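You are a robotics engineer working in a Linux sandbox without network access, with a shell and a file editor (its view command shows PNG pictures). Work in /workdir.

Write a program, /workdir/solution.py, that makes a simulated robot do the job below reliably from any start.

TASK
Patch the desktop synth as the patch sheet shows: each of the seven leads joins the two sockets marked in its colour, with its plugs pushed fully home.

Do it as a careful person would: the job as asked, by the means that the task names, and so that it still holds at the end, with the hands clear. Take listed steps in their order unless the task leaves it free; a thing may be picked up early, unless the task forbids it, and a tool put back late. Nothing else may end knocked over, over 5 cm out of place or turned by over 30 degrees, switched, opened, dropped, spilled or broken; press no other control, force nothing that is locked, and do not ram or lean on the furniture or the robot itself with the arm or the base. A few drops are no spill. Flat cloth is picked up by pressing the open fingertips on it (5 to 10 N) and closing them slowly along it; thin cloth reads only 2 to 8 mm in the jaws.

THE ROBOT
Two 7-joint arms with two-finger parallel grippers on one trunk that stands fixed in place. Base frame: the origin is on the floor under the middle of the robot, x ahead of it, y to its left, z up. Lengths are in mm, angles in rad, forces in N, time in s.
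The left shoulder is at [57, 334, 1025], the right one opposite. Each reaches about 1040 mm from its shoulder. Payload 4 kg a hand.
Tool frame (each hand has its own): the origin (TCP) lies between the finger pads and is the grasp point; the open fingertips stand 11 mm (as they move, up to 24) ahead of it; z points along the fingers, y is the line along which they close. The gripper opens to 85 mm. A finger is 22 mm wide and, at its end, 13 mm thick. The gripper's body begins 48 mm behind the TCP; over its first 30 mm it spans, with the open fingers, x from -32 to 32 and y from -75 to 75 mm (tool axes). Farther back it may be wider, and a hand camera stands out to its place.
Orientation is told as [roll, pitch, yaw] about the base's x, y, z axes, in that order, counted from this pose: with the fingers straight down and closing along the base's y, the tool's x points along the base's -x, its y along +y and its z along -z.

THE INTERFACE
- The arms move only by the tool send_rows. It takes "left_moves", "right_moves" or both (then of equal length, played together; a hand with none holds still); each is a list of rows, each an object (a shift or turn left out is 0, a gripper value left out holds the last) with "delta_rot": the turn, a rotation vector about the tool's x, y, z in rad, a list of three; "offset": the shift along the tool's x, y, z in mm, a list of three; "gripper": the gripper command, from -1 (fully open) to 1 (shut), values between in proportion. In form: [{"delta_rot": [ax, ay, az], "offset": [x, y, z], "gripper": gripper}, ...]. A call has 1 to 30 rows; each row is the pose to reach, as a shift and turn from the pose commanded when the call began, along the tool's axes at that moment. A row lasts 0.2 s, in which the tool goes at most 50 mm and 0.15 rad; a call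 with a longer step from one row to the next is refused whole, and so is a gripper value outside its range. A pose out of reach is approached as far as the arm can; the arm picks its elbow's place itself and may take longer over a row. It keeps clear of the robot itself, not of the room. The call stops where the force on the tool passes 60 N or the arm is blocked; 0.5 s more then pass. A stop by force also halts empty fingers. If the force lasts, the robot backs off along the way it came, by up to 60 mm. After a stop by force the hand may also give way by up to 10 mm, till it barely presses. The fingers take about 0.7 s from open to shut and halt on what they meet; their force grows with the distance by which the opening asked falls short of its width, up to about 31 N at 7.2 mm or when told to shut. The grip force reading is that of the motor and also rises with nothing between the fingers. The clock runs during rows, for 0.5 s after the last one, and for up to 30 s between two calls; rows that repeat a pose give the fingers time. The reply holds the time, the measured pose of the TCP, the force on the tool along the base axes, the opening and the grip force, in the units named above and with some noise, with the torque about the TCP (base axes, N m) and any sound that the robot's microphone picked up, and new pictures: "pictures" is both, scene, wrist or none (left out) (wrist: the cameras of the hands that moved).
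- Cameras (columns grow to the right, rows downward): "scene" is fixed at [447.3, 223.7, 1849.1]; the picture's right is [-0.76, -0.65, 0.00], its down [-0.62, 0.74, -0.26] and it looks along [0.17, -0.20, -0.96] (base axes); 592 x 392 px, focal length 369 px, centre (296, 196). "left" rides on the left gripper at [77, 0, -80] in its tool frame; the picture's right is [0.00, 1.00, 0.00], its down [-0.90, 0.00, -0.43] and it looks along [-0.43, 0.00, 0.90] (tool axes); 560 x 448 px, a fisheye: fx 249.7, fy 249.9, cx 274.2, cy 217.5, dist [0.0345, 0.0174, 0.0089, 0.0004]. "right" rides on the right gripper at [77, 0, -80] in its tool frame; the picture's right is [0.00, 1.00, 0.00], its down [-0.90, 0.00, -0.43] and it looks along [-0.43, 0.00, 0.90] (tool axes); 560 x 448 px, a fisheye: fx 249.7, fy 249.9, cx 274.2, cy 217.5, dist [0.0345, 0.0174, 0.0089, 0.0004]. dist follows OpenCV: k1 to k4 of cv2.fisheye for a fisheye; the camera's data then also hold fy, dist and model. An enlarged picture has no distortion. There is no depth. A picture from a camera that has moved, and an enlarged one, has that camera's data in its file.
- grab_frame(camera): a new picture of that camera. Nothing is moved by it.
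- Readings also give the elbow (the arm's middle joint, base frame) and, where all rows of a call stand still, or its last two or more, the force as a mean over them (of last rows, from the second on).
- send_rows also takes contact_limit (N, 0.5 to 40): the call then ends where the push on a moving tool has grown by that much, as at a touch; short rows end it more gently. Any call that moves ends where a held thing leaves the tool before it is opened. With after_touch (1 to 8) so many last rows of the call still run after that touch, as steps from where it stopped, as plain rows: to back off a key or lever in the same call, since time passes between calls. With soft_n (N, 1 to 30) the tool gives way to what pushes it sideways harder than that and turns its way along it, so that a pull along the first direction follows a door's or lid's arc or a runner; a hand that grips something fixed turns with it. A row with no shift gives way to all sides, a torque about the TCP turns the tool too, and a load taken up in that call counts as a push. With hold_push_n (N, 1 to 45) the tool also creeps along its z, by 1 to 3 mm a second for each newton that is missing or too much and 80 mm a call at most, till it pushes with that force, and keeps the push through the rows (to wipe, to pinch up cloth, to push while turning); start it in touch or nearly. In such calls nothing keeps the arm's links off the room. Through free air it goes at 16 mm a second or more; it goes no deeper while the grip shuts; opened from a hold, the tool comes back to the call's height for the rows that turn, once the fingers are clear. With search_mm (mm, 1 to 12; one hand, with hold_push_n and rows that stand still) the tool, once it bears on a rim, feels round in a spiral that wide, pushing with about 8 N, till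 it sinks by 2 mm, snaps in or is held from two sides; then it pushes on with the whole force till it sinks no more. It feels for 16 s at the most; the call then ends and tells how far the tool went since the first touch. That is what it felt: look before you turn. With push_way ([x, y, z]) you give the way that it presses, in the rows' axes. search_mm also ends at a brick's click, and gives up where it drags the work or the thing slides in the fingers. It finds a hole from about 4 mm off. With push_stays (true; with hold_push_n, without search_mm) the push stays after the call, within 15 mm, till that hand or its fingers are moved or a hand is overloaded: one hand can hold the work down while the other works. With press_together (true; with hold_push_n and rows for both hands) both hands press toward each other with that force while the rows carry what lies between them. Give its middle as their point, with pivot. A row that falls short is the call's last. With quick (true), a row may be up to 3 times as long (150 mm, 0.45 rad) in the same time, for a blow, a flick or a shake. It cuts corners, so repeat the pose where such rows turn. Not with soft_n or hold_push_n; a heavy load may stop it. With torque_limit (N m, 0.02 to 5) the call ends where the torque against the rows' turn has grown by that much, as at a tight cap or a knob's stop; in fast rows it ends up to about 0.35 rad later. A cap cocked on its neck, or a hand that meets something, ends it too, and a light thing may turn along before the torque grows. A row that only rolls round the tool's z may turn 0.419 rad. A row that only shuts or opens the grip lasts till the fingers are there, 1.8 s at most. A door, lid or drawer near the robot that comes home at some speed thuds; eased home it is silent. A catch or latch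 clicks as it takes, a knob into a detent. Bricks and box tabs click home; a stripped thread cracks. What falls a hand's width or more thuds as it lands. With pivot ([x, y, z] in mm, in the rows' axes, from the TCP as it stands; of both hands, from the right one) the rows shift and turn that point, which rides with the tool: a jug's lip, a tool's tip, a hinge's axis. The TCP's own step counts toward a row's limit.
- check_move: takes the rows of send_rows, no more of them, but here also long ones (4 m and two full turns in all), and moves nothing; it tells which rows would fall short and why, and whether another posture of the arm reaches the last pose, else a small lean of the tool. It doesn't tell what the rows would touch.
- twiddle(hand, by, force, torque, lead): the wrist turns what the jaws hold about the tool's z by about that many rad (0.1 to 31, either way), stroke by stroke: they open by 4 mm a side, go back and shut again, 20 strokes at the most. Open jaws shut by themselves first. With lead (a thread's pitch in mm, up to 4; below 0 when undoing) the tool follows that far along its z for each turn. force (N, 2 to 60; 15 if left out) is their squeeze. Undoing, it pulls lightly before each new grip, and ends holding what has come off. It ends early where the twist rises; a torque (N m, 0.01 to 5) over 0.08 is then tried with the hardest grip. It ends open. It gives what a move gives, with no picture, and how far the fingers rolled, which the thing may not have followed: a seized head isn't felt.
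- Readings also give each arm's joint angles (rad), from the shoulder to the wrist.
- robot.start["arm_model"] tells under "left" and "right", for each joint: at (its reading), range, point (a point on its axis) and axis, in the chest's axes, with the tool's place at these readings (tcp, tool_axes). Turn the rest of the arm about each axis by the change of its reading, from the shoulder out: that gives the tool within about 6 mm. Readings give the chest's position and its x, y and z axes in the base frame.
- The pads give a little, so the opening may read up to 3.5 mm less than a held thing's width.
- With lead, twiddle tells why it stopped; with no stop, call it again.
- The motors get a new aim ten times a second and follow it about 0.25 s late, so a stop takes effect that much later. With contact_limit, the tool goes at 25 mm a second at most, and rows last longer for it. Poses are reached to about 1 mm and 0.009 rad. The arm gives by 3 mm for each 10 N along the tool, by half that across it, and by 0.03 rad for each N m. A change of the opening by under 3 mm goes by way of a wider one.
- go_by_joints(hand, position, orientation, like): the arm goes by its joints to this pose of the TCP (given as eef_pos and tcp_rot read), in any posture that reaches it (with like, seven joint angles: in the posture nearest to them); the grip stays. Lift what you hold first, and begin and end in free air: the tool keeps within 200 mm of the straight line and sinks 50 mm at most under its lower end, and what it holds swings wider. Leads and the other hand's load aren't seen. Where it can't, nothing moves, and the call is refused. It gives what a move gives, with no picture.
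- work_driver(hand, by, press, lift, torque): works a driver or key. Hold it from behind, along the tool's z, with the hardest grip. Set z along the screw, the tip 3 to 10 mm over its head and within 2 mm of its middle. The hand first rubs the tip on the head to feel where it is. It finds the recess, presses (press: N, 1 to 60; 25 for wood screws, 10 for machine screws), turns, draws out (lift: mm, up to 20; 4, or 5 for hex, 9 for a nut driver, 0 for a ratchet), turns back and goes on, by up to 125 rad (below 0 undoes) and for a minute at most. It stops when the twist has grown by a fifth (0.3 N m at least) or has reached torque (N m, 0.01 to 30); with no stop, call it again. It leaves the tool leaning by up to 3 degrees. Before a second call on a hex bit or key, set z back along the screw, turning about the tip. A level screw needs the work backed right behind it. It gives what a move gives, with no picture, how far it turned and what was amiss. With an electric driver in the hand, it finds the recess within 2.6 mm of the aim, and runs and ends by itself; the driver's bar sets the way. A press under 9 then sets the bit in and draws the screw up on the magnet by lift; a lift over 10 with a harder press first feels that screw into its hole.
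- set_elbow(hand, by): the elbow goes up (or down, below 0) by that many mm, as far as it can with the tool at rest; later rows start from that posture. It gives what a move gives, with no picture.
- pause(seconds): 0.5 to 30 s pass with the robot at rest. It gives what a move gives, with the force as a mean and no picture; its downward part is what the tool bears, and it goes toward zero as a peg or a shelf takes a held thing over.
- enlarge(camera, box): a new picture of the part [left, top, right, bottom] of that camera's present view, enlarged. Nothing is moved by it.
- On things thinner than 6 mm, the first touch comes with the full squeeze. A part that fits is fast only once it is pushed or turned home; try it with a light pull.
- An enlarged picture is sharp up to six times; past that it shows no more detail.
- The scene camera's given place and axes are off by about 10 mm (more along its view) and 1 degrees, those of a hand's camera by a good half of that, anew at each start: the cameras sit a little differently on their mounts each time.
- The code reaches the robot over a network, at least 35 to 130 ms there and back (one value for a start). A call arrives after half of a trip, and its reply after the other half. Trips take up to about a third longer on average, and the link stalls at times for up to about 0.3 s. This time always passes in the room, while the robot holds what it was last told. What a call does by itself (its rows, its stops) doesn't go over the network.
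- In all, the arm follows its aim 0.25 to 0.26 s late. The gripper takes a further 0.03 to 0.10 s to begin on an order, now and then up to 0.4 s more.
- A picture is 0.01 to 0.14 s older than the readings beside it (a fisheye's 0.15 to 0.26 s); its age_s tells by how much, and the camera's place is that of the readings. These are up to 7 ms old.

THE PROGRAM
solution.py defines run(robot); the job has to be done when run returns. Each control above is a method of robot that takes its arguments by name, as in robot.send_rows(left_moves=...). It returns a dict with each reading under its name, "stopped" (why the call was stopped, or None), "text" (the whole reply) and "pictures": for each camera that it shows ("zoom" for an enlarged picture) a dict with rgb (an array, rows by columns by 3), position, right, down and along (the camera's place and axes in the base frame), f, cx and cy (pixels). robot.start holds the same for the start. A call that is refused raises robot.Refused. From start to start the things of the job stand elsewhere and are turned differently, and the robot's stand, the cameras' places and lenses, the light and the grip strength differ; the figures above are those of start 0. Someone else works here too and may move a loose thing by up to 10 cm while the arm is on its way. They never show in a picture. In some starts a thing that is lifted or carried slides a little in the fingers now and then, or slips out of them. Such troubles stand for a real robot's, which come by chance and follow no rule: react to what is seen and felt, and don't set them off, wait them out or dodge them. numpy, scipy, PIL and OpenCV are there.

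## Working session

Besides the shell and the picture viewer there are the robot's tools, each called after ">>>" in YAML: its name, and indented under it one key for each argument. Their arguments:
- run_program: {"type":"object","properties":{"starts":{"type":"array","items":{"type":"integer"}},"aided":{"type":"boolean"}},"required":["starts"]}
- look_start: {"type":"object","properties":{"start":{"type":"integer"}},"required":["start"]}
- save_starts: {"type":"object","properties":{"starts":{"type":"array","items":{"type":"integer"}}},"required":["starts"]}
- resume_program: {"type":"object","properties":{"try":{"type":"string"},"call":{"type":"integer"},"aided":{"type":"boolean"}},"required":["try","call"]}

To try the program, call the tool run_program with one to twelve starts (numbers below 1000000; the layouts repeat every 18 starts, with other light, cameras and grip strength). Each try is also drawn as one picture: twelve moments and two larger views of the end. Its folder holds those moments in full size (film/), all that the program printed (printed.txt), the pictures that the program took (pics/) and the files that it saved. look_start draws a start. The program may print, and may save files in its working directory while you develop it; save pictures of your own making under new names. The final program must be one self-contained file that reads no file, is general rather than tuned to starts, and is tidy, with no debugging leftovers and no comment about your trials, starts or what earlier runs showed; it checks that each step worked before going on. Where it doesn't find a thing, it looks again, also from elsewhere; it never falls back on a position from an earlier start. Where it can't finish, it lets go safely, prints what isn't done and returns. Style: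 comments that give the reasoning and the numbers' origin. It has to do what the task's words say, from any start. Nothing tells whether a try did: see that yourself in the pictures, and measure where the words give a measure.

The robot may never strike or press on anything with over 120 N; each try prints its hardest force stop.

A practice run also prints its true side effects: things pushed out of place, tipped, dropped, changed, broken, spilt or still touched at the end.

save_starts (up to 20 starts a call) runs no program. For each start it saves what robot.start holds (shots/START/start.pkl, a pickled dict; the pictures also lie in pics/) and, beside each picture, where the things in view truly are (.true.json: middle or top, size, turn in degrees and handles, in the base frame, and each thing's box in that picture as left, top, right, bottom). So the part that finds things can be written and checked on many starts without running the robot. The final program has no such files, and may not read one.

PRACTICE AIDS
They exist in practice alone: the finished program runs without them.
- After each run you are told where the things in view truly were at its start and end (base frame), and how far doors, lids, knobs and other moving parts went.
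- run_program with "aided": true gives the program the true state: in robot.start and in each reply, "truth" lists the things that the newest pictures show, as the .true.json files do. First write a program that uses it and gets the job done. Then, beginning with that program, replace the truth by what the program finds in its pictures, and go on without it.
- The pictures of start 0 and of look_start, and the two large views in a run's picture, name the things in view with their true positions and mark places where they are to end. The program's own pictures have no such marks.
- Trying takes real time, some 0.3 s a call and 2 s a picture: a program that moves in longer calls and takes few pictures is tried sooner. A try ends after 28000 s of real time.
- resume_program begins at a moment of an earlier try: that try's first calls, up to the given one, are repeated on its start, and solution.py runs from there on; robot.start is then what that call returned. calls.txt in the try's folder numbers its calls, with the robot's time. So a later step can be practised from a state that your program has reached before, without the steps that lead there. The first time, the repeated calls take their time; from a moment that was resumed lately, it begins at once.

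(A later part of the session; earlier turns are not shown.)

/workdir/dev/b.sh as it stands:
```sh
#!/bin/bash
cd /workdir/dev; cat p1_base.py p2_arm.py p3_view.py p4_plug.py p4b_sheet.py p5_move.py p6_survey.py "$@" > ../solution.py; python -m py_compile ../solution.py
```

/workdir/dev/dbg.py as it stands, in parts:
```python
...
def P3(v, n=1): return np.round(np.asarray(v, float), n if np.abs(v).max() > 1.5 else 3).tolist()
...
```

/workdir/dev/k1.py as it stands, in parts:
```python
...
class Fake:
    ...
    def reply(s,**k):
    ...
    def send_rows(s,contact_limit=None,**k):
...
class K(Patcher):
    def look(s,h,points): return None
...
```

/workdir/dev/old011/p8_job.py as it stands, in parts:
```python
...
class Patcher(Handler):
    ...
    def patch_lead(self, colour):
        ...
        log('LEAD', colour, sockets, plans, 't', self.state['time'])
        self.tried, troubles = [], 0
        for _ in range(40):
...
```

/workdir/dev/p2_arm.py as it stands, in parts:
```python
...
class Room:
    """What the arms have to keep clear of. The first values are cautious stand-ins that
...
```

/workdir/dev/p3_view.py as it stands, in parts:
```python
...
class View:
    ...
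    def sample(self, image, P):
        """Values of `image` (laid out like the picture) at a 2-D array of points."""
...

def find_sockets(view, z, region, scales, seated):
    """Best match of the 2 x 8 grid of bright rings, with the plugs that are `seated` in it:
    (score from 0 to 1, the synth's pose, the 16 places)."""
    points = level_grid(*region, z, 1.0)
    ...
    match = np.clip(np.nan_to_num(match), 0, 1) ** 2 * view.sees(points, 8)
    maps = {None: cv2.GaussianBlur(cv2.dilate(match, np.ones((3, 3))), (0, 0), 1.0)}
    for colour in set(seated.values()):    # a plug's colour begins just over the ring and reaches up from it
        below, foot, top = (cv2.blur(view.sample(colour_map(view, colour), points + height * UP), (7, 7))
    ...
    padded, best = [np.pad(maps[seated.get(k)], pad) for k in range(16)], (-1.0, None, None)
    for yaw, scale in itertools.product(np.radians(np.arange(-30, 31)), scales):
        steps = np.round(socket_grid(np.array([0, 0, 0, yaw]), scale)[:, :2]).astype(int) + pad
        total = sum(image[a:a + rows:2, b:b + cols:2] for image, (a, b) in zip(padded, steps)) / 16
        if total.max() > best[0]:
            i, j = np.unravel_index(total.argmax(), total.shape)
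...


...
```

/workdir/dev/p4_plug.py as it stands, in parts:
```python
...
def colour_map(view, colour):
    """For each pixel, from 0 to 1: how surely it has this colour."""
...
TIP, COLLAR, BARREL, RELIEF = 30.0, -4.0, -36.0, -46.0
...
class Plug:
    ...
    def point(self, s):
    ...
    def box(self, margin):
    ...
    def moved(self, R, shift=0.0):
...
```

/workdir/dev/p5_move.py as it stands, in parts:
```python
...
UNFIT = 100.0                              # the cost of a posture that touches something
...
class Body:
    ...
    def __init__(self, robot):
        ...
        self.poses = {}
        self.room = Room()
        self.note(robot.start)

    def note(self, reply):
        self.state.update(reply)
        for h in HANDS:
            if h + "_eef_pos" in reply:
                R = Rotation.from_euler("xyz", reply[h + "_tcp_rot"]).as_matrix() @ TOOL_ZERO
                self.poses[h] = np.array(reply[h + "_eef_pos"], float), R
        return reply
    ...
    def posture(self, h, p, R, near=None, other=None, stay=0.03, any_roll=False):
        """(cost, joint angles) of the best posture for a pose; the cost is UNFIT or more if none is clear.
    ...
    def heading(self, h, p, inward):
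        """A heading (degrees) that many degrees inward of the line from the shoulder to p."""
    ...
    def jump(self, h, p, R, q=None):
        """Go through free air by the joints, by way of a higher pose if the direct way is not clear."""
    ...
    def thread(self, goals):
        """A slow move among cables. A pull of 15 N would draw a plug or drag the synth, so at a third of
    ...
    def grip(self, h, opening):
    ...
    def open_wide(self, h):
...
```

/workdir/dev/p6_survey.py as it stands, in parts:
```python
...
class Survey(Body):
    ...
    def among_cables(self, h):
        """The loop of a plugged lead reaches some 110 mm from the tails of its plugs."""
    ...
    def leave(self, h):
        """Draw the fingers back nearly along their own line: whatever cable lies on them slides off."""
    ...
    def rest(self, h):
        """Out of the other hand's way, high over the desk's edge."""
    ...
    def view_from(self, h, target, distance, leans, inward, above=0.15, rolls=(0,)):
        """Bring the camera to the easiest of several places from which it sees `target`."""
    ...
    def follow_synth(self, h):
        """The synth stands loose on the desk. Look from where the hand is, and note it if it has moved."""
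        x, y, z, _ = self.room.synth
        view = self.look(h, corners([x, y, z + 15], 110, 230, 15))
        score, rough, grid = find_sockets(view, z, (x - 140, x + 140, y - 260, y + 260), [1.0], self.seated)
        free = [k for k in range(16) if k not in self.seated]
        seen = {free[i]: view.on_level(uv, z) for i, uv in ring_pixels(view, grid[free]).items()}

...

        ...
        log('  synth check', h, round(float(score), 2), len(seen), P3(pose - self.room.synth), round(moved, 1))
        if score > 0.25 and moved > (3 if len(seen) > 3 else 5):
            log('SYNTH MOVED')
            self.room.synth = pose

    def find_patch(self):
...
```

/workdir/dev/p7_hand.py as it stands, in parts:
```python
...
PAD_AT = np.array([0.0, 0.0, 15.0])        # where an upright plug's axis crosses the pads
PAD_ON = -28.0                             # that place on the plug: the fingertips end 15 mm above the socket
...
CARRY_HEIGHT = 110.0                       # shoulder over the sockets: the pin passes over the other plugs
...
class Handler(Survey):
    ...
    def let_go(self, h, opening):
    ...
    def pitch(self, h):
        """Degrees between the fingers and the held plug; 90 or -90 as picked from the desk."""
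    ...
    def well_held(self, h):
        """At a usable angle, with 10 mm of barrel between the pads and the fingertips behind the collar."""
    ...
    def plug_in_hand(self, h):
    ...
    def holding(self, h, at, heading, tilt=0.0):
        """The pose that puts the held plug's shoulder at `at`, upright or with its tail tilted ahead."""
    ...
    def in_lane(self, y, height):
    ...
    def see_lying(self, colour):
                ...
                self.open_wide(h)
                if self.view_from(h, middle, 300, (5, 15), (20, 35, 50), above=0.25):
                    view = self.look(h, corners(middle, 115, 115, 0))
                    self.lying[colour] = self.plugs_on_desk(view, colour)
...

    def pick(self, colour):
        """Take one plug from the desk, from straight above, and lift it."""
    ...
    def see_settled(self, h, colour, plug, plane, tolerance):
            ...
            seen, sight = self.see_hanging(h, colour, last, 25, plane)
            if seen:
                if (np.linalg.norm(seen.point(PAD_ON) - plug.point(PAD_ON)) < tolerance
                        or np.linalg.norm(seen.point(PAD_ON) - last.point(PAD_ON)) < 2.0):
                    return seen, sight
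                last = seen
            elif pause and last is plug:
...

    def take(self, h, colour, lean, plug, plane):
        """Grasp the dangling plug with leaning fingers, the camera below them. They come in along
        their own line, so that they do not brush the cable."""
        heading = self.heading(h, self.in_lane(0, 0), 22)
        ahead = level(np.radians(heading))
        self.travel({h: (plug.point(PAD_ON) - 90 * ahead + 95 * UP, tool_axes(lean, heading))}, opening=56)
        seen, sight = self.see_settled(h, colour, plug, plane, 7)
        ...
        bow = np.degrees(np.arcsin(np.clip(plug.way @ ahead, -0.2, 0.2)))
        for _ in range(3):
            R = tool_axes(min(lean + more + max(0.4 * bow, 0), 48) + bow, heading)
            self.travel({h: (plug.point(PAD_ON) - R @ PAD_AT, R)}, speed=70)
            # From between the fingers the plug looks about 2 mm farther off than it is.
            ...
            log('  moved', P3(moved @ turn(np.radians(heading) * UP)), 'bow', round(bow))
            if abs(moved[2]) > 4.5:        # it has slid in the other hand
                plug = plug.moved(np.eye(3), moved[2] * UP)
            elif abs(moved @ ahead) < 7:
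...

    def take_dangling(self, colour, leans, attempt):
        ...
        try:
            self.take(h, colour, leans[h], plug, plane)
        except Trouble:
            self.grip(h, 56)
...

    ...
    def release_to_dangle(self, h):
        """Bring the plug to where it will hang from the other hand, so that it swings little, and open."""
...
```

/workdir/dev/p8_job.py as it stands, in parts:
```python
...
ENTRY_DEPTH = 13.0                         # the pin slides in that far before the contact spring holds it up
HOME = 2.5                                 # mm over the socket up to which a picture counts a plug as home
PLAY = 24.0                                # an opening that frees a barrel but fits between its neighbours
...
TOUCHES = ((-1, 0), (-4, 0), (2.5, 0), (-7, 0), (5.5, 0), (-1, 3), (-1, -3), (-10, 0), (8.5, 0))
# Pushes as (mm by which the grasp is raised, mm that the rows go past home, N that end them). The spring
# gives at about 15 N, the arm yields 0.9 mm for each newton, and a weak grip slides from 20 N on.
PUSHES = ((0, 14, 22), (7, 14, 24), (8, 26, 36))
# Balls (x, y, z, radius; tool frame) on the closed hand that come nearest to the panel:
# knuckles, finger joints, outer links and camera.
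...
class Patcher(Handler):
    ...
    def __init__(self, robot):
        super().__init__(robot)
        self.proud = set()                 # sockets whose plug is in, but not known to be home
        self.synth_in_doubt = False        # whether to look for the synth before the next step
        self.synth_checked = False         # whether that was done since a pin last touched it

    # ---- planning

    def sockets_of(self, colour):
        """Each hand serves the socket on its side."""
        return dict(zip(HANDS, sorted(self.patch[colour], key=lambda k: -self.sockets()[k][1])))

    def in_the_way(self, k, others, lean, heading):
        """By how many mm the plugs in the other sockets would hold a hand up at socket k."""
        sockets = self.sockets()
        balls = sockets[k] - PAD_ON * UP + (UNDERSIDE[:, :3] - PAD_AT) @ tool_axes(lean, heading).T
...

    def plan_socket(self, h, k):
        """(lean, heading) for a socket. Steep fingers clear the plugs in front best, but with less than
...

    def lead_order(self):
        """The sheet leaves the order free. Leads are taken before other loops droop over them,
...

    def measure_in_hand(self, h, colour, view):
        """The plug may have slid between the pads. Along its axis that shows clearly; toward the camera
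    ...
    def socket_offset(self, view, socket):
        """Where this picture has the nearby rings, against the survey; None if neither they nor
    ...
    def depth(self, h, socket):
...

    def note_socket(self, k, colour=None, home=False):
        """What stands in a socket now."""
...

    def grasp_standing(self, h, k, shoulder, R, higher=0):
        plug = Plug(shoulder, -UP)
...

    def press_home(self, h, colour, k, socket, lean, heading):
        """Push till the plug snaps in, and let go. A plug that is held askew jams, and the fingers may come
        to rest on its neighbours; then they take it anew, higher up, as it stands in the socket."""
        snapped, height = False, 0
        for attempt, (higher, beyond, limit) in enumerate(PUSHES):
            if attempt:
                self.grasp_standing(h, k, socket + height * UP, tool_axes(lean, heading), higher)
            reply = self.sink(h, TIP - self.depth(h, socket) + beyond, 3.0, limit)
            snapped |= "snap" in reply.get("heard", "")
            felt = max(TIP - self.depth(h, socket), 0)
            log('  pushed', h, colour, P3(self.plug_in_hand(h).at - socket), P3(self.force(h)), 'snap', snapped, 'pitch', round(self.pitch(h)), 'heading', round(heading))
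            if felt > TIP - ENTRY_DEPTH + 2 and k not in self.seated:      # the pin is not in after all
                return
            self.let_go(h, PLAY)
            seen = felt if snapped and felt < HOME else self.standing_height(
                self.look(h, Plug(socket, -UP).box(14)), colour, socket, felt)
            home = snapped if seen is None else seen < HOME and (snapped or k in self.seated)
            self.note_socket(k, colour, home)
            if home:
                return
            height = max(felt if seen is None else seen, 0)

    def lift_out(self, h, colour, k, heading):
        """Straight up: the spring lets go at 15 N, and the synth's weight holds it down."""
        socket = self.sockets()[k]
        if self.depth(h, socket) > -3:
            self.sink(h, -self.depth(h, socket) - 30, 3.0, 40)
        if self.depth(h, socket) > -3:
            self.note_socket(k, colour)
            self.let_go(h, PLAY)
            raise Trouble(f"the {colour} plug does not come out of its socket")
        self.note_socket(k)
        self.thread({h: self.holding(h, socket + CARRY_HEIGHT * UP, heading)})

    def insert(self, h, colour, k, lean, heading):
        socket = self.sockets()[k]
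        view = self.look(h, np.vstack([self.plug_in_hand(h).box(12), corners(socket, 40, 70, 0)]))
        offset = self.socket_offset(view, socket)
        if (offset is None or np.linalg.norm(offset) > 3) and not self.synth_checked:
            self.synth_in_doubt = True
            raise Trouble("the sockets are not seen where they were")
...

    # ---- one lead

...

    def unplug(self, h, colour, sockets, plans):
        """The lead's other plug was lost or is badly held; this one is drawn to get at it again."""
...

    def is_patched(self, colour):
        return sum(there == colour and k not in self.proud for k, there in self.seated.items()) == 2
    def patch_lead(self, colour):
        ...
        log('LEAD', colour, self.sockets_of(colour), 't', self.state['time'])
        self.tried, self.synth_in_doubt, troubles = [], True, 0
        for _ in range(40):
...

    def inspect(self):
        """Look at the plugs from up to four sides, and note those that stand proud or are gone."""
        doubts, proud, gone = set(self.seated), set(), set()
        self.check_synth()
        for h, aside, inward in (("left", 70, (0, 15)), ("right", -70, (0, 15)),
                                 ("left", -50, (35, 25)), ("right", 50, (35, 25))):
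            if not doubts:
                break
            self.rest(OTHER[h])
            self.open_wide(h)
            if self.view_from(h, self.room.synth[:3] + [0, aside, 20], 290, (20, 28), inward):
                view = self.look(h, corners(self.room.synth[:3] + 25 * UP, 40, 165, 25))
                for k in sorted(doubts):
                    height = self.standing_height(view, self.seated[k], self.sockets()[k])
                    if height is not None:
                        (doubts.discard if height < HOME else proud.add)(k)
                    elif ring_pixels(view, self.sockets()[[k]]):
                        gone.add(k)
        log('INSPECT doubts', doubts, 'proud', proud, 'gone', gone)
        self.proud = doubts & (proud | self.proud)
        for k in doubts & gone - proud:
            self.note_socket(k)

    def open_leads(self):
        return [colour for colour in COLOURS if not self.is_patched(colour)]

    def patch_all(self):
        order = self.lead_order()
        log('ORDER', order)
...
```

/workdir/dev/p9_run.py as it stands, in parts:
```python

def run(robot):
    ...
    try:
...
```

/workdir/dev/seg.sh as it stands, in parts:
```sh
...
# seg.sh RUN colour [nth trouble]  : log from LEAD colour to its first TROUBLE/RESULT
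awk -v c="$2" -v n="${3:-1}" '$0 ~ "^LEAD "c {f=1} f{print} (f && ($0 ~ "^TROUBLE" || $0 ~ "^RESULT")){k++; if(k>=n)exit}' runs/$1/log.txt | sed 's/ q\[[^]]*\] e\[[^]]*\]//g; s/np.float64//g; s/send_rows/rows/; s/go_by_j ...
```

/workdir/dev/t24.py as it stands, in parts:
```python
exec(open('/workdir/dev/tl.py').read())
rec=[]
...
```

```bash
cd /workdir; R=runs/014_start130; awk '/^LEAD purple/{n++} n==2' $R/log.txt | sed 's/ q\[[^]]*\] e\[[^]]*\]//g; s/np.float64//g' | grep -v -E "enlarge|pause|   grasp" | cut -c1-190 | sed -n 1,75p
```

```text
LEAD purple {'left': 13, 'right': 7} t 1600.4
#766 go_by_joints t=1604.8  | r [479.7, -337.0, 1059.7] F[0.4, 0.1, -0.8] w85.0
  synth check right 0.36 2 [-0.64, -1.197, 0.0, -0.009] 2.4
#768 go_by_joints t=1609.5  | r [656.6, -451.5, 952.2] F[0.8, 0.6, 0.0] w85.0
#770 send_rows t=1611.3  | r [656.3, -451.5, 953.0] F[0.2, -0.7, 0.6] w36.4
#771 go_by_joints t=1615.2  | r [656.2, -433.8, 885.0] F[0.7, -0.3, 0.3] w36.4
#773 send_rows t=1618.0  | r [657.1, -432.9, 786.5] F[-0.1, -0.4, 0.0] w36.4
#774 send_rows t=1618.8  | r [656.4, -434.3, 786.4] F[0.2, -0.3, -0.2] w36.4
#775 send_rows t=1620.7 {'contact_limit': 8} | r [657.9, -434.4, 770.6] F[-0.6, 0.0, 0.9] w36.8 stopped in row 1 (right hand): the force on the tool changed by as much as was asked; the comm
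#776 send_rows t=1621.5  | r [657.4, -433.4, 770.7] F[0.3, 0.4, -0.7] w36.2
#777 send_rows t=1626.8 {'contact_limit': 5} | r [655.8, -435.0, 885.0] F[-0.3, 0.2, -0.1] w36.2
TROUBLE purple the right fingers met something beside the purple plug t 1626.8
#779 send_rows t=1629.8  | r [656.3, -434.0, 884.2] F[-0.8, -0.2, 0.6] w85.1
#780 go_by_joints t=1633.9  | r [653.5, -401.9, 961.8] F[0.4, -0.5, 0.1] w85.1
#782 send_rows t=1635.7  | r [653.5, -402.0, 961.8] F[-0.2, 0.4, 0.0] w36.2
#783 go_by_joints t=1639.8  | r [656.3, -433.5, 884.5] F[0.0, 0.6, -0.6] w36.2
#785 send_rows t=1642.6  | r [655.0, -432.2, 786.0] F[-0.2, 0.2, 0.3] w36.2
#786 send_rows t=1644.5 {'contact_limit': 8} | r [655.9, -432.4, 770.8] F[0.0, 0.7, 1.1] w36.8 stopped in row 1 (right hand): the force on the tool changed by as much as was asked; the comma
#787 send_rows t=1645.3  | r [655.9, -432.4, 770.9] F[-0.7, -0.2, 0.5] w36.8
#788 send_rows t=1650.6 {'contact_limit': 5} | r [655.4, -432.2, 885.6] F[0.3, -0.1, -0.8] w36.5
TROUBLE purple the right fingers met something beside the purple plug t 1650.6
#790 send_rows t=1653.9  | r [655.7, -432.2, 884.8] F[-1.1, -0.3, 0.6] w84.8
#791 go_by_joints t=1658.0  | r [654.2, -402.5, 962.1] F[0.1, 0.0, -0.4] w84.8
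#793 send_rows t=1659.8  | r [654.3, -402.4, 962.0] F[-0.5, 0.0, -0.3] w35.8
#794 go_by_joints t=1662.5  | r [646.8, -389.1, 885.1] F[-0.2, -0.7, -0.4] w35.8
#796 send_rows t=1665.3  | r [646.3, -389.0, 786.1] F[0.4, 0.3, 1.4] w35.8
#797 send_rows t=1666.1  | r [646.2, -390.8, 787.3] F[-0.7, 0.8, -0.9] w35.8
#798 send_rows t=1667.7 {'contact_limit': 8} | r [648.8, -389.6, 768.4] F[-0.1, 1.6, 5.6] w36.5
#799 send_rows t=1669.0  | r [650.1, -391.5, 769.9] F[1.8, -0.2, 7.2] w13.5
#800 send_rows t=1674.2 {'contact_limit': 5} | r [644.6, -390.8, 879.4] F[0.1, 0.1, -0.7] w13.5
#801 send_rows t=1677.6  | r [562.1, -426.8, 1089.2] F[-0.6, 0.1, 0.4] w13.5
#802 send_rows t=1681.9  | r [568.3, -85.8, 1161.5] F[0.3, -0.5, -0.5] w13.5
#803 go_by_joints t=1685.4  | l [636.4, 118.4, 1057.7] F[-0.1, 0.8, 0.5] w85.4
  hanging left [([638.4, -53.1, 943.5], [-0.519, -0.119, -0.847], 0.94, 0.61)] 
  hanging left [([637.4, -49.0, 945.3], [-0.503, -0.133, -0.854], 1.0, 0.89)] 
#808 send_rows t=1691.2  | l [585.3, 24.2, 1041.0] F[-0.1, 0.0, -0.4] w56.4
  hanging left [([638.0, -49.2, 943.4], [-0.489, -0.158, -0.858], 1.0, 0.76), ([638.0, -49.2, 943.4], [-0.489, -0.158, -0.858], 0.55, 0.76)] 
  stereo -4.0
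#810 send_rows t=1695.0  | l [631.1, -40.5, 958.2] F[0.2, -0.2, 0.1] w56.4
  hanging left [([653.7, -94.8, 976.0], [-0.5, -0.106, -0.859], 0.92, 0.26), ([639.8, -49.4, 945.8], [-0.534, -0.089, -0.841], 0.55, 0.47)] 
  hanging left [([648.9, -96.5, 954.5], [-0.623, 0.682, -0.383], 1.0, 0.74), ([676.1, -161.1, 947.7], [-0.537, -0.027, -0.843], 0.55, 0.31)] 
  hanging left [([649.6, -97.7, 954.3], [-0.628, 0.656, -0.419], 1.0, 0.65), ([653.4, -104.1, 953.3], [-0.643, 0.66, -0.388], 0.55, 0.65)] 
  moved [47.7, -19.0, 8.9] bow -9
#816 send_rows t=1704.8  | l [632.2, -40.5, 967.4] F[0.0, 0.6, 0.1] w56.4
  hanging left [([652.3, -99.7, 956.8], [-0.606, 0.734, -0.305], 1.0, 0.55), ([635.9, -48.7, 954.6], [-0.491, -0.187, -0.851], 0.55, 0.49)] 
  hanging left [([650.9, -97.7, 956.6], [-0.616, 0.721, -0.317], 1.0, 0.42), ([653.4, -102.2, 956.4], [-0.582, 0.796, -0.168], 0.55, 0.6)] 
  hanging left [([651.3, -98.2, 956.5], [-0.616, 0.728, -0.3], 1.0, 0.42), ([652.9, -101.2, 955.9], [-0.596, 0.762, -0.252], 0.55, 0.67)] 
  hanging left [([652.8, -99.8, 955.3], [-0.636, 0.678, -0.369], 1.0, 0.65), ([654.0, -102.3, 956.9], [-0.582, 0.792, -0.182], 0.55, 0.7)] 
  moved [51.2, -17.6, 1.0] bow -9
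#824 send_rows t=1719.6  | l [623.1, -28.5, 994.1] F[-0.2, -0.5, 0.3] w56.4
#825 send_rows t=1720.8  | l [631.0, -39.1, 966.9] F[0.3, -0.4, -0.4] w56.4
  hanging left [([647.2, -76.0, 950.9], [-0.645, 0.481, -0.594], 1.0, 0.69), ([625.0, -35.6, 959.7], [-0.488, -0.112, -0.866], 0.55, 0.66)] 
  hanging left [([650.5, -81.1, 952.2], [-0.642, 0.438, -0.629], 1.0, 0.75), ([650.5, -81.1, 952.2], [-0.642, 0.438, -0.629], 0.55, 0.75)] 
  hanging left [([651.0, -81.7, 952.2], [-0.648, 0.419, -0.636], 1.0, 0.65), ([651.0, -81.7, 952.2], [-0.648, 0.419, -0.637], 0.55, 0.64)] 
  moved [35.5, -8.5, -2.2] bow -9
#831 send_rows t=1731.9  | l [621.8, -26.4, 991.8] F[-0.8, -0.7, -0.7] w56.4
#832 send_rows t=1732.8  | l [622.1, -26.4, 991.3] F[0.1, -0.3, -0.5] w56.4
#833 send_rows t=1734.4  | l [598.2, 5.6, 1050.5] F[0.7, 0.1, -0.3] w56.4
TROUBLE purple the dangling purple plug moves away from the left hand t 1734.4
#835 send_rows t=1737.4  | l [598.4, 5.7, 1050.1] F[-0.7, 0.4, -0.4] w85.3
#836 go_by_joints t=1739.6  | l [661.3, 118.2, 1112.8] F[-0.4, 0.3, -0.3] w85.3
  hanging left [([633.9, -36.5, 950.6], [-0.423, -0.281, -0.861], 0.94, 0.67)] 
  hanging left [([635.3, -44.9, 944.6], [-0.493, -0.169, -0.854], 1.0, 0.89)] 
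#841 send_rows t=1745.8  | l [582.2, 28.1, 1039.2] F[0.4, 0.1, -0.8] w56.3
  hanging left [([636.7, -49.3, 941.3], [-0.483, -0.171, -0.859], 1.0, 0.76), ([636.7, -49.3, 941.3], [-0.483, -0.171, -0.859], 0.55, 0.76)] 
  stereo -2.4
#843 send_rows t=1749.8  | l [632.5, -41.4, 956.4] F[-0.2, 0.1, -0.9] w56.3
  hanging left [([628.7, -72.3, 950.0], [0.485, -0.866, -0.119], 0.95, 0.55), ([641.4, -55.9, 938.7], [-0.58, -0.013, -0.815], 0.55, 0.48)] 
  hanging left [([648.9, -96.0, 949.1], [-0.57, 0.821, -0.037], 1.0, 0.48), ([624.0, -53.7, 953.1], [0.461, -0.87, -0.178], 0.55, 0.58)] 
  hanging left [([646.7, -95.6, 946.6], [-0.556, 0.831, -0.0], 1.0, 0.46), ([656.7, -105.3, 953.6], [-0.602, 0.789, -0.119], 0.55, 0.62)] 
  hanging left [([649.3, -97.1, 950.1], [-0.572, 0.819, -0.037], 1.0, 0.38), ([657.1, -106.1, 953.4], [-0.604, 0.788, -0.121], 0.55, 0.57)] 
#851 send_rows t=1763.8  | l [632.4, -41.3, 956.9] F[0.6, -0.6, 0.2] w56.3
#852 send_rows t=1765.4  | l [612.6, -12.5, 1017.6] F[1.1, -0.7, 1.0] w56.3
TROUBLE purple the dangling purple plug does not keep still t 1765.4
#854 send_rows t=1768.4  | l [612.6, -12.8, 1017.1] F[-0.5, 0.2, 0.2] w85.3
```

```bash
cd /workdir; python - <<'E'
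import pickle,collections
c=pickle.load(open('/workdir/runs/014_start130/calls.pkl','rb'))
print(collections.Counter((name,repr(r.get('heard'))) for n,name,kw,r in c))
print([k for k in c[5][3]])
E
python - <<'E'
import re
def sub(f, a, b):
    s = open(f).read(); assert s.count(a) == 1, (f, a[:50], s.count(a)); open(f, 'w').write(s.replace(a, b))
D = '/workdir/dev/'
# ---- sockets search
sub(D + 'p3_view.py', '''def find_sockets(view, z, region, scales, seated):
    """Best match of the 2 x 8 grid of bright rings, with the plugs that are `seated` in it:
    (score from 0 to 1, the synth's pose, the 16 places)."""''', '''def find_sockets(view, z, region, scales, seated, known=None):
    """Best match of the 2 x 8 grid of bright rings, with the plugs that are `seated` in it: (score from
    0 to 1, the synth's pose, the 16 places). Another place than the `known` one has to match clearly better."""''')
sub(D + 'p3_view.py', '''    maps = {None: cv2.GaussianBlur(cv2.dilate(match, np.ones((3, 3))), (0, 0), 1.0)}
''', '''    # With one end hidden, a grid that is a column off has as many rings; but it reaches onto the wood.
    brown = cv2.blur(view.sample(sum(colour_map(view, name) for name in ("wood", "orange", "red")), points), (15, 15))
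    maps = {None: cv2.GaussianBlur(cv2.dilate(match, np.ones((3, 3))), (0, 0), 1.0) - 0.6 * brown}
''')
sub(D + 'p3_view.py', '''    for yaw, scale in itertools.product(np.radians(np.arange(-30, 31)), scales):
''', '''    elsewhere = 0 if known is None else 0.04 * (np.linalg.norm(points[::2, ::2] - known[:3], axis=-1) > 15)
    for yaw, scale in itertools.product(np.radians(np.arange(-30, 31)), scales):
''')
sub(D + 'p3_view.py', '''zip(padded, steps)) / 16
''', '''zip(padded, steps)) / 16 - elsewhere
''')
E
cat dev/b.sh; sed -n 1,60p dev/t25.py
```

```text
Counter({('send_rows', 'None'): 455, ('enlarge', 'None'): 275, ('pause', 'None'): 132, ('go_by_joints', 'None'): 104, ('send_rows', "'snap'"): 11, ('grab_frame', 'None'): 4, ('send_rows', "'pop'"): 1})
['stopped', 'text', '1.49 times; it has an f, cx and cy of its own', 'truth']
#!/bin/bash
cd /workdir/dev; cat p1_base.py p2_arm.py p3_view.py p4_plug.py p4b_sheet.py p5_move.py p6_survey.py "$@" > ../solution.py; python -m py_compile ../solution.py
import re,ast,sys,numpy as np
np.set_printoptions(suppress=True,precision=1,linewidth=200)
out={'A2':[], 'A2s':[], 'C':[]}
for run in sys.argv[1:]:
    L=[l for l in open(f'/workdir/runs/{run}/log.txt') if l.startswith(('  hanging','  stereo','  moved'))]
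    for a,b in zip(L,L[1:]):
        if not a.startswith('  hanging') or b.startswith('  hanging') or ' T[' not in a: continue
        h=a.split()[1]; fits=ast.literal_eval(a[a.index('['):a.index(' T[')])
        if not fits: continue
        T=[np.array(ast.literal_eval(t)) for t in re.findall(r'T(\[[^]]*\])',a)]; T=min(T,key=lambda t:t[2])
        if T[2]>1000: continue
        f=max(fits,key=lambda f:f[3]+0.3*f[2]); c=np.array(f[0])+18*np.array(f[1]); hd=np.radians(-54 if h=='left' else 54)
        ah=np.array([np.cos(hd),np.sin(hd),0]); M=np.array([ah,np.cross([0,0,1],ah)*(1 if h=='left' else -1),[0,0,1]])
        e=M@(c-T)
        if np.linalg.norm(e)>9: continue
        if b.startswith('  stereo'):
            s=float(b.split()[1])
            if abs(s)<12: out['A2'].append(e); out['A2s'].append(e+s*np.array([.74,0,-.67]))
        else: out['C'].append(e)
for k,v in out.items(): v=np.array(v); print(k,len(v),'median',np.median(v,0),'mad',1.48*np.median(abs(v-np.median(v,0)),0),'std',v.std(0))
```

```bash
cd /workdir; cat > dev/ed.py <<'E'
D = '/workdir/dev/'
def sub(f, a, b):
    s = open(D + f).read(); assert s.count(a) == 1, (f, a[:60], s.count(a)); open(D + f, 'w').write(s.replace(a, b))
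def between(f, a, b, new):
    """replace from the start of a up to (not including) b"""
    s = open(D + f).read(); assert s.count(a) == 1, (f, a[:60], s.count(a)); i = s.index(a); j = s.index(b, i + 1) if b else len(s)
    open(D + f, 'w').write(s[:i] + new + s[j:])
E
python - <<'E'
import sys; sys.path.insert(0, '/workdir/dev')
from ed import *
# ---- sounds
sub('p5_move.py', '''        self.room = Room()
        self.note(robot.start)

    def note(self, reply):
        self.state.update(reply)
''', '''        self.room = Room()
        self.heard = {"snap": 0, "pop": 0}     # a plug snaps as it comes home and pops as it is drawn
        self.note(robot.start)

    def note(self, reply):
        self.state.update(reply)
        for sound in self.heard:
            self.heard[sound] += (reply.get("heard") or "").count(sound)
''')
# ---- follow_synth
sub('p6_survey.py', '''        """The synth stands loose on the desk. Look from where the hand is, and note it if it has moved."""''',
 '''        """The synth stands loose on the desk. Look from where the hand is, and tell whether it has moved."""''')
sub('p6_survey.py', '''        score, rough, grid = find_sockets(view, z, (x - 140, x + 140, y - 260, y + 260), [1.0], self.seated)
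''', '''        score, rough, grid = find_sockets(view, z, (x - 140, x + 140, y - 260, y + 260), [1.0],
                                          self.seated, self.room.synth)
''')
sub('p6_survey.py', '''        if score > 0.25 and moved > (3 if len(seen) > 3 else 5):
            log('SYNTH MOVED')
            self.room.synth = pose
''', '''        if score < 0.2 or moved < (3.5 if len(seen) > 3 else 6):
            return False
        log('SYNTH MOVED')
        self.room.synth = pose
        return True

    def check_synth(self):
        """With empty hands: look at the whole synth, as in the calibration, past wide open fingers."""
        for h in sorted(HANDS, key=lambda h: -SIDE[h] * self.room.synth[1]):
            self.rest(OTHER[h])
            if self.among_cables(h):
                self.leave(h)
            self.open_wide(h)
            if self.view_from(h, self.room.synth[:3], 310, (15, 22, 28), (10, 20), above=0.15):
                return self.follow_synth(h)
        return False
''')
# ---- lead near the wall
sub('p7_hand.py', '''                if self.view_from(h, middle, 300, (5, 15), (20, 35, 50), above=0.25):
''', '''                aim = np.maximum(middle, [-np.inf, self.room.walls[0] + 130, -np.inf])     # room for the wrist
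                if self.view_from(h, aim, 300, (5, 15), (20, 35, 50), above=0.25):
''')
# ---- taking
sub('p7_hand.py', '''            if seen:
                if (np.linalg.norm(seen.point(PAD_ON) - plug.point(PAD_ON)) < tolerance
                        or np.linalg.norm(seen.point(PAD_ON) - last.point(PAD_ON)) < 2.0):
                    return seen, sight
''', '''            if seen:                       # its distance is too rough a measure to tell whether it swings
                if (np.linalg.norm(seen.point(PAD_ON) - plug.point(PAD_ON)) < tolerance
                        or pause and np.linalg.norm(np.cross(seen.point(PAD_ON) - last.point(PAD_ON), sight)) < 1.7):
                    return seen, sight
''')
sub('p7_hand.py', '''    def take(self, h, colour, lean, plug, plane):''', '''    def take(self, h, colour, lean, heading, plug, plane):''')
sub('p7_hand.py', '''        heading = self.heading(h, self.in_lane(0, 0), 22)
        ahead = level(np.radians(heading))
''', '''        ahead = level(np.radians(heading))
''')
sub('p7_hand.py', '''        for _ in range(3):
            R = tool_axes(min(lean + more + max(0.4 * bow, 0), 48) + bow, heading)
''', '''        slant = np.arcsin(plug.way @ np.cross(UP, ahead))      # the pads set it straight from up to 0.15 rad
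        roll = turn((slant - np.clip(slant, -0.15, 0.15)) * ahead)
        for _ in range(3):
            R = roll @ tool_axes(min(lean + more + max(0.4 * bow, 0), 48) + bow, heading)
''')
sub('p7_hand.py', '''            if abs(moved[2]) > 4.5:        # it has slid in the other hand
''', '''            if abs(moved[2]) > max(4.5, abs(moved @ ahead)):   # it has slid in the other hand
''')
sub('p7_hand.py', '''            self.take(h, colour, leans[h], plug, plane)
''', '''            self.take(h, colour, leans[h], self.heading(h, self.in_lane(0, 0), (22, 38, 8)[attempt % 3]), plug, plane)
''')
E
python - <<'E'
import numpy as np
from scipy.spatial.transform import Rotation
a=np.array([1.,0,0]); UP=np.array([0,0,1.]); way=np.array([0,0.5,-0.866])
s=np.arcsin(way@np.cross(UP,a)); print(Rotation.from_rotvec(s*a).as_matrix()@-UP)
E
```

```text
[ 0.         0.5       -0.8660254]
```

```bash
cd /workdir; python - <<'E'
import sys; sys.path.insert(0, '/workdir/dev')
from ed import *
f = 'p8_job.py'
between(f, '# Pushes as (mm by which', '# Balls (x, y, z, radius; tool frame) on the closed hand', '''# Pushes as (mm by which the grasp is raised, N that end them). The contact spring gives at 13 N;
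# more is needed where the hand has to bend cables aside. A weak grip slides from 20 N on.
PUSHES = ((0, 25), (7, 28), (8, 34))
YIELD = np.array([0.5, 0.5, 0.85])         # mm that the arm gives for each newton, sideways and upward
''')
between(f, '''        self.proud = set()                 # sockets whose''', '''    def in_the_way''', '''        self.proud = set()                 # sockets whose plug is in, but not known to be home
        self.snapped = set()               # sockets whose plug has been heard to snap in

    # ---- planning

    def sockets_of(self, colour):
        """Each hand serves the socket on its side, unless the other one is left with the last plug."""
        sockets = sorted(self.patch[colour], key=lambda k: -self.sockets()[k][1])
        if any(k in self.seated and list(self.held) == [h] for h, k in zip(HANDS, sockets)):
            sockets.reverse()
        return dict(zip(HANDS, sockets))

''')
between(f, '''    def plan_socket(self, h, k):''', '''    def lead_order''', '''    def stance(self, h, k, leans):
        """(cost, lean, heading) of the best way for a hand to hold a plug in a socket."""
        socket, options = self.sockets()[k], []
        for lean, inward in itertools.product(leans, (5, 10, 15, 22, 30, 40)):
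            heading = self.heading(h, socket, inward)
            R = tool_axes(lean, heading)
            p = socket - PAD_ON * UP - R @ PAD_AT
            cost = max(self.posture(h, p + shift, R, other=(), stay=0)[0] for shift in (
                12 * R[:, 2], [8, -SIDE[h] * 5, CARRY_HEIGHT], -100 * R[:, 2]))      # in, above and drawn back
            cost += 0.03 * self.in_the_way(k, set(self.seated) - {k}, lean, heading)
            options.append((cost + 0.04 * lean + ((-SIDE[h] * heading - 40) / 28) ** 2, lean, heading))
        return min(options)

    def plan_socket(self, h, k):
        """(lean, heading) for a socket. Steep fingers clear the plugs in front best, but with less than
        38 degrees the gripper's body touches a dangling plug's cable; far sockets need more lean."""
        cost, lean, heading = self.stance(h, k, [self.pitch(h)] if self.well_held(h) else (38, 41, 44, 47, 50))
        if cost < UNFIT:
            return lean, heading
        if not self.well_held(h):
            raise Trouble(f"the {h} hand cannot reach the socket at {self.sockets()[k].round()}")
        self.held[h].score = 0.0           # not with the plug held at this angle
        return self.plan_socket(h, k)

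''')
between(f, '''    def check_synth(self):''', '''    def measure_in_hand''', '')
between(f, '''    def note_socket(self''', '''    def grasp_standing''', '''    def nudge(self, h, shifts):
        """Rows as shifts from the commanded pose, so that the arm's load is kept."""
        rows = [{"offset": (shift @ self.poses[h][1]).tolist()} for shift in shifts]
        return self.note(self.robot.send_rows(**{h + "_moves": rows}))

    def push(self, h, socket, limit):
        """Push till the plug snaps in; returns how far over the socket it was felt to end. A side load of
        a few newtons jams the pin, and the arm drifts as it is loaded, so each short step gives way to the
        side force. Cables that lean on the hand falsify that force; so a plug that sticks is wiggled too."""
        snaps = self.heard["snap"]
        for _ in range(18):
            force, last = self.force(h), self.heard["snap"] > snaps
            step = np.clip(YIELD * force, -2, 2) * [1, 1, 0] - (2 if last else 4) * UP
            wiggles = [2.5 * level(k * np.pi / 3) for k in range(6 * (force[2] > 16 and not last))]
            stopped = self.nudge(h, [step + wiggle for wiggle in wiggles] + [step, step])["stopped"]
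            log('   step', P3(self.plug_in_hand(h).at - socket), P3(self.force(h)))
            if last or stopped or self.force(h)[2] > limit or self.depth(h, socket) > TIP + 6:
                break
        felt = max(TIP - self.depth(h, socket), 0)
        self.nudge(h, [YIELD * self.force(h) * share for share in (0.5, 1, 1)])      # take the load off
        return felt

    def note_socket(self, k, colour=None, home=False):
        """What stands in a socket now."""
        self.proud.discard(k)
        if colour is None:
            self.seated.pop(k, None)
            self.snapped.discard(k)
        else:
            self.seated[k] = colour
            (self.snapped if home else self.proud).add(k)

''')
between(f, '''    def press_home(self''', '''    # ---- one lead''', '''    def press_home(self, h, colour, k, socket, lean, heading):
        """Push the plug home and let go. If it is held askew, or the fingers come to rest on its neighbours,
        they take it anew, higher up, as it stands in the socket. A plug snaps only once."""
        snaps, height = self.heard["snap"], 0
        for attempt, (higher, limit) in enumerate(PUSHES):
            if attempt:
                self.grasp_standing(h, k, socket + height * UP, tool_axes(lean, heading), higher)
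            felt = self.push(h, socket, limit)
            log('  pushed', h, colour, round(felt, 1), P3(self.force(h)), 'snap', self.heard["snap"] > snaps, 'pitch', round(self.pitch(h)), 'heading', round(heading))
            if felt > TIP - ENTRY_DEPTH + 2 and k not in self.seated:      # the pin is not in after all
                return
            self.let_go(h, PLAY)
            self.note_socket(k, colour, self.heard["snap"] > snaps or k in self.snapped and felt < HOME)
            if k not in self.proud:
                return
            seen = self.standing_height(self.look(h, Plug(socket, -UP).box(14)), colour, socket, felt)
            height = np.clip(felt if seen is None else seen, felt - 2, max(felt, TIP - ENTRY_DEPTH - 2))

    def lift_out(self, h, colour, k, heading):
        """Straight up: the spring lets go at 15 N, and the synth's weight holds it down."""
        socket, pops = self.sockets()[k], self.heard["pop"]
        if self.depth(h, socket) > -3:
            self.sink(h, -self.depth(h, socket) - 30, 3.0, 40)
        self.heard["pop"] = pops           # only pops that were not meant are counted
        if self.depth(h, socket) > -3:
            self.note_socket(k, colour)
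            self.let_go(h, PLAY)
            raise Trouble(f"the {colour} plug does not come out of its socket")
        self.note_socket(k)
        self.thread({h: self.holding(h, socket + CARRY_HEIGHT * UP, heading)})

    def insert(self, h, colour, k, lean, heading):
        socket = self.sockets()[k]
        view = self.look(h, np.vstack([self.plug_in_hand(h).box(12), corners(socket, 40, 70, 0)]))
        offset = self.socket_offset(view, socket)
        if (offset is None or np.linalg.norm(offset) > 3.5) and self.follow_synth(h):
            raise Trouble("the synth has moved")
        aim = socket if offset is None else socket + offset
        self.measure_in_hand(h, colour, view)
        if not self.well_held(h):
            raise Trouble(f"the {colour} plug has slid in the {h} jaws")
        if self.enter(h, aim, heading):
            self.press_home(h, colour, k, aim, lean, heading)
        if k not in self.seated:
            self.held[h].score = 0.0
            self.lift_out(h, colour, k, heading)
            self.follow_synth(h)
            raise Trouble(f"the {colour} plug did not go into its socket")
        self.leave(h)

    def stance_anew(self, k, hands, attempt):
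        """(hand, lean, heading) to take a plug that stands in a socket; another one at each attempt."""
        options = sorted((*self.stance(h, k, leans), h) for h in hands for leans in ((28, 32), (38, 44, 50)))
        options = [(h, lean, heading) for cost, lean, heading, h in options if cost < UNFIT]
        if not options:
            raise Trouble(f"no free hand reaches the socket at {self.sockets()[k].round()}")
        return options[attempt % len(options)]

    def reach_standing(self, h, colour, k, lean, heading, higher=0):
        """Grasp a plug that stands in a socket."""
        socket, R = self.sockets()[k], tool_axes(lean, heading)
        p = socket + (higher - PAD_ON) * UP - R @ PAD_AT
        if OTHER[h] not in self.held:
            self.rest(OTHER[h])
        if self.among_cables(h):
            self.leave(h)
        self.grip(h, PLAY + 4)
        self.jump(h, p - 150 * R[:, 2] + 20 * UP, R)
        self.thread({h: (p - 45 * R[:, 2], R)})
        height = self.standing_height(self.look(h, Plug(socket, -UP).box(16)), colour, socket) or 0.0
        self.grasp_standing(h, k, socket + np.clip(height, 0, TIP - ENTRY_DEPTH) * UP, R, higher)

    def press_again(self, colour, k, attempt):
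        """If that does not bring the plug home, something is under it: it is drawn, to be set in anew."""
        h, lean, heading = self.stance_anew(k, HANDS, attempt)
        self.reach_standing(h, colour, k, lean, heading, PUSHES[1][0])
        self.press_home(h, colour, k, self.sockets()[k], lean, heading)
        if k in self.proud:
            self.reach_standing(h, colour, k, lean, heading)
            self.lift_out(h, colour, k, heading)

''')
between(f, '''    def unplug(self''', '''    def is_patched''', '''    def unplug(self, colour, k, plans, attempt):
        """The lead's other plug was lost or is badly held; this one is drawn to get at it again."""
        for other in self.held:
            self.thread({other: self.beside(other, self.sockets()[k], plans[other][1])})
        h, lean, heading = self.stance_anew(k, [h for h in HANDS if h not in self.held], attempt)
        self.reach_standing(h, colour, k, lean, heading)
        self.lift_out(h, colour, k, heading)

    def next_step(self, colour, attempt):
        """Take whatever step the lead's present state calls for."""
        for h in HANDS:
            if h not in self.held and self.among_cables(h):
                self.leave(h)
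        if not self.held:
            self.check_synth()
        sockets = self.sockets_of(colour)
        to_go = [h for h in HANDS if sockets[h] not in self.seated]
        plans = {h: self.plan_socket(h, sockets[h]) for h in to_go}
        unready = [h for h in to_go if not self.well_held(h)]
        if not to_go:
            self.press_again(colour, min(self.proud & set(sockets.values())), attempt)
        elif not unready:
            self.plug_in(colour, to_go, sockets, plans)
        elif len(to_go) == 1:
            self.unplug(colour, sockets[OTHER[to_go[0]]], plans, attempt)
        elif not self.held:
            self.pick(colour)
        elif len(self.held) == 1:
            self.take_dangling(colour, {h: plans[h][0] for h in HANDS}, attempt)
        else:
            self.release_to_dangle(max(unready, key=lambda h: abs(self.pitch(h))))

''')
sub(f, "self.tried, self.synth_in_doubt, troubles = [], True, 0", "self.tried, troubles = [], 0")
between(f, '''    def inspect(self):''', '''    def open_leads''', '''    def inspect(self):
        """Look at the plugs from up to four sides, and note those that stand proud or are gone.
        Unless a plug has been heard to pop, it takes two pictures to outweigh its snap."""
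        doubts, proud, gone = set(self.seated), [], []
        self.check_synth()
        for h, aside, inward in (("left", 70, (0, 15)), ("right", -70, (0, 15)),
                                 ("left", -50, (35, 25)), ("right", 50, (35, 25))):
            if not doubts:
                break
            self.rest(OTHER[h])
            self.open_wide(h)
            if self.view_from(h, self.room.synth[:3] + [0, aside, 20], 290, (20, 28), inward):
                view = self.look(h, corners(self.room.synth[:3] + 25 * UP, 40, 165, 25))
                for k in sorted(doubts):
                    height = self.standing_height(view, self.seated[k], self.sockets()[k])
                    if height is not None:
                        (doubts.discard if height < HOME else proud.append)(k)
                    elif ring_pixels(view, self.sockets()[[k]]):
                        gone.append(k)
        log('INSPECT doubts', doubts, 'proud', proud, 'gone', gone, self.heard)
        needed = 1 if self.heard["pop"] else 2
        for k in doubts:
            if proud.count(k) >= needed:
                self.proud.add(k)
            elif gone.count(k) >= needed:
                self.note_socket(k)

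''')
E
dev/b.sh p7_hand.py p8_job.py p9_run.py dbg.py e8.py; cat dev/k1.py
```

```text
# kinematics-only stand-in: checks code paths and postures
import sys,pickle,json,glob,os; sys.path.insert(0,'/workdir'); os.chdir('/tmp')
import solution as S
from solution import *
LOGS=[]
S.log=lambda *a: LOGS.append(' '.join(map(str,a)))
class Fake:
    class Refused(Exception): pass
    def __init__(s,n):
        s.start=pickle.load(open(f'/workdir/shots/{n}/start.pkl','rb')); s.truth=[]
        chest=np.array(s.start['chest position']); s.arms={h:Arm(s.start['arm_model'][h],chest) for h in HANDS}
        s.q={h:np.array(s.start[h+'_joint angles']) for h in HANDS}; s.w={h:85. for h in HANDS}; s.t=0; s.worst=[]
        s.pose={h:(np.array(s.start[h+'_eef_pos']),Rotation.from_euler('xyz',s.start[h+'_tcp_rot']).as_matrix()@TOOL_ZERO) for h in HANDS}
    def reply(s,**k):
        r=dict(time=round(s.t,1),stopped=None,**k)
        for h in HANDS:
            r.update({h+'_eef_pos':s.pose[h][0],h+'_tcp_rot':Rotation.from_matrix(s.pose[h][1]@TOOL_ZERO).as_euler('xyz'),h+'_joint angles':s.q[h],h+'_width':s.w[h],h+'_wrist_force':[0,0,0]})
        return r
    def pause(s,seconds): s.t+=seconds; return s.reply()
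    def go_by_joints(s,hand,position,orientation,like):
        s.t+=1.5+abs(np.array(like)-s.q[hand]).max(); s.q[hand]=np.array(like); s.pose[hand]=(np.array(position),Rotation.from_euler('xyz',orientation).as_matrix()@TOOL_ZERO); return s.reply()
    def send_rows(s,contact_limit=None,**k):
        paths={}; dt=0
        for h in HANDS:
            if h+'_moves' not in k: continue
            row=k[h+'_moves'][-1]; p,R=s.pose[h]; off=R@np.array(row.get('offset',[0,0,0.]))
            p2,R2=p+off,R@turn(row.get('delta_rot',[0,0,0]))
            if contact_limit and contact_limit>20 and off[2]<0: p2=p+off*(1-14/-off[2])
            dt=max(dt,.2*len(k[h+'_moves']),np.linalg.norm(off)/25*bool(contact_limit))
            if 'gripper' in row: s.w[h]=max(14.,(1-row['gripper'])*42.5)
            paths[h]=s.arms[h].track(s.q[h][None],p2,R2)[:,0]; s.pose[h]=(p2,R2)
        s.t+=dt+.8
        for i in np.linspace(0,1,8):
            q=dict(s.q); q.update({h:P[int(i*(len(P)-1))] for h,P in paths.items()})
            for h in paths:
                balls=s.arms[h].balls(q[h])[0]; room=(s.b.room.distance(balls)-RADII); o=s.arms[OTHER[h]].balls(q[OTHER[h]])[0]
                apart=(np.linalg.norm(balls[:,None]-o,axis=-1)-RADII[:,None]-RADII).min()
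                fr=[f.name for f in __import__('traceback').extract_stack()[:-1] if f.name not in('glide','travel','shift','thread','swing_to','place')][-1]
                s.worst.append((fr,h,round(room[4:].min()),round(apart),round(float(s.arms[h].slack(q[h]).min()),2),round(float(q[h][3]),2),round(float(q[h][5]),2)))
        for h,P in paths.items():
            err=np.linalg.norm(s.arms[h].forward(P[-1])[2][0]-s.pose[h][0])
            if err>8: LOGS.append(f'SHORT {fr} {h} {err:.0f} {s.pose[h][0].round()}')
            s.q[h]=P[-1]
        return s.reply(heard='snap')
class K(Patcher):
    def look(s,h,points): return None
    def frame(s,h): return None
    def find_wall(s,v): s.room.walls[0]=s.room.synth[1]-525
    def plugs_on_desk(s,view,colour): return s.true[colour]
    def crowding(s,v,p): return 0
    def follow_synth(s,h): pass
    def measure_in_hand(s,*a): pass
    def socket_offset(s,*a): return np.zeros(3)
    def standing_height(s,*a): return 0.0
    def see_hanging(s,h,colour,guess,margin,plane=None):
        if margin>40: s.dangle=Plug(s.in_lane(0,HANG_HEIGHT)+s.rng.normal(0,[12,12,4]),np.r_[s.rng.normal(0,.07,2),-1])
        p,R=s.poses[h]; return s.dangle,unit(s.dangle.point(PAD_ON)-(p+R@CAMERA_AT))
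def play(n):
    del LOGS[:]
    r=Fake(n); b=r.b=K(r); b.rng=np.random.default_rng(n); seen={}
    for f in glob.glob(f'/workdir/shots/{n}/pics/*.true.json'):
        d=json.load(open(f))
        for t in (d if isinstance(d,list) else d.get('things',[])):
            if 'plug' in t['name']: seen.setdefault(t['name'].split()[0],set()).add(tuple(t['centre']))
    ym=lambda c:np.mean([k[1] for k in seen[c]]); y0=min((ym('yellow')-113,ym('yellow')+113),key=lambda y:abs(y-(ym('red')+ym('green'))/2+50)); sg=np.sign(ym('yellow')-y0); x0=np.mean([c[0] for c in seen['yellow']])+128
    seen.setdefault('purple',{(600,y0+222,747),(598,y0+266,747)}); seen.setdefault('orange',{(690,y0-400,747),(680,y0-440,747)})
    seen.setdefault('blue',{(690,y0+440,747),(680,y0+480,747)})
    b.true={c:[Plug(p,[0,sg,0] if c=='yellow' else level(np.pi+b.rng.uniform(-.4,.4))) for p in ps] for c,ps in seen.items()}
    try:
        z=795; b.rest('left'); assert b.view_from('right',[705,-60,z],400,(15,25),(15,25),above=.3)
        b.room.synth=np.array([np.clip(x0,690,724),y0,795,0.]); b.rest('right'); b.find_wall(0)
        b.patch={'red':[0,9],'yellow':[1,11],'white':[2,12],'green':[3,10],'blue':[5,14],'orange':[6,15],'purple':[7,13]}; b.lying=dict(b.true)
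        b.patch_all()
    except Trouble as t: LOGS.append('FATAL '+str(t))
    W=r.worst
    print(n,b.room.synth[:2].round() if b.room.synth is not None else None,'t',round(r.t),b.open_leads(),[l[:90] for l in LOGS if l.startswith(('TROUBLE','FATAL','SHORT'))][:5])
    print('    ',' '.join(l.split()[2][0]+l.split()[1][0]+':'+l.split()[-3]+'/'+l.split()[-1] for l in LOGS if l.startswith('  pushed')))
    if W: print('    ',{f:min(w[6] for w in W if w[0]==f) for f in sorted({w[0] for w in W}) if min(w[6] for w in W if w[0]==f)<.3})
for n in map(int,sys.argv[1:]): play(n)
```

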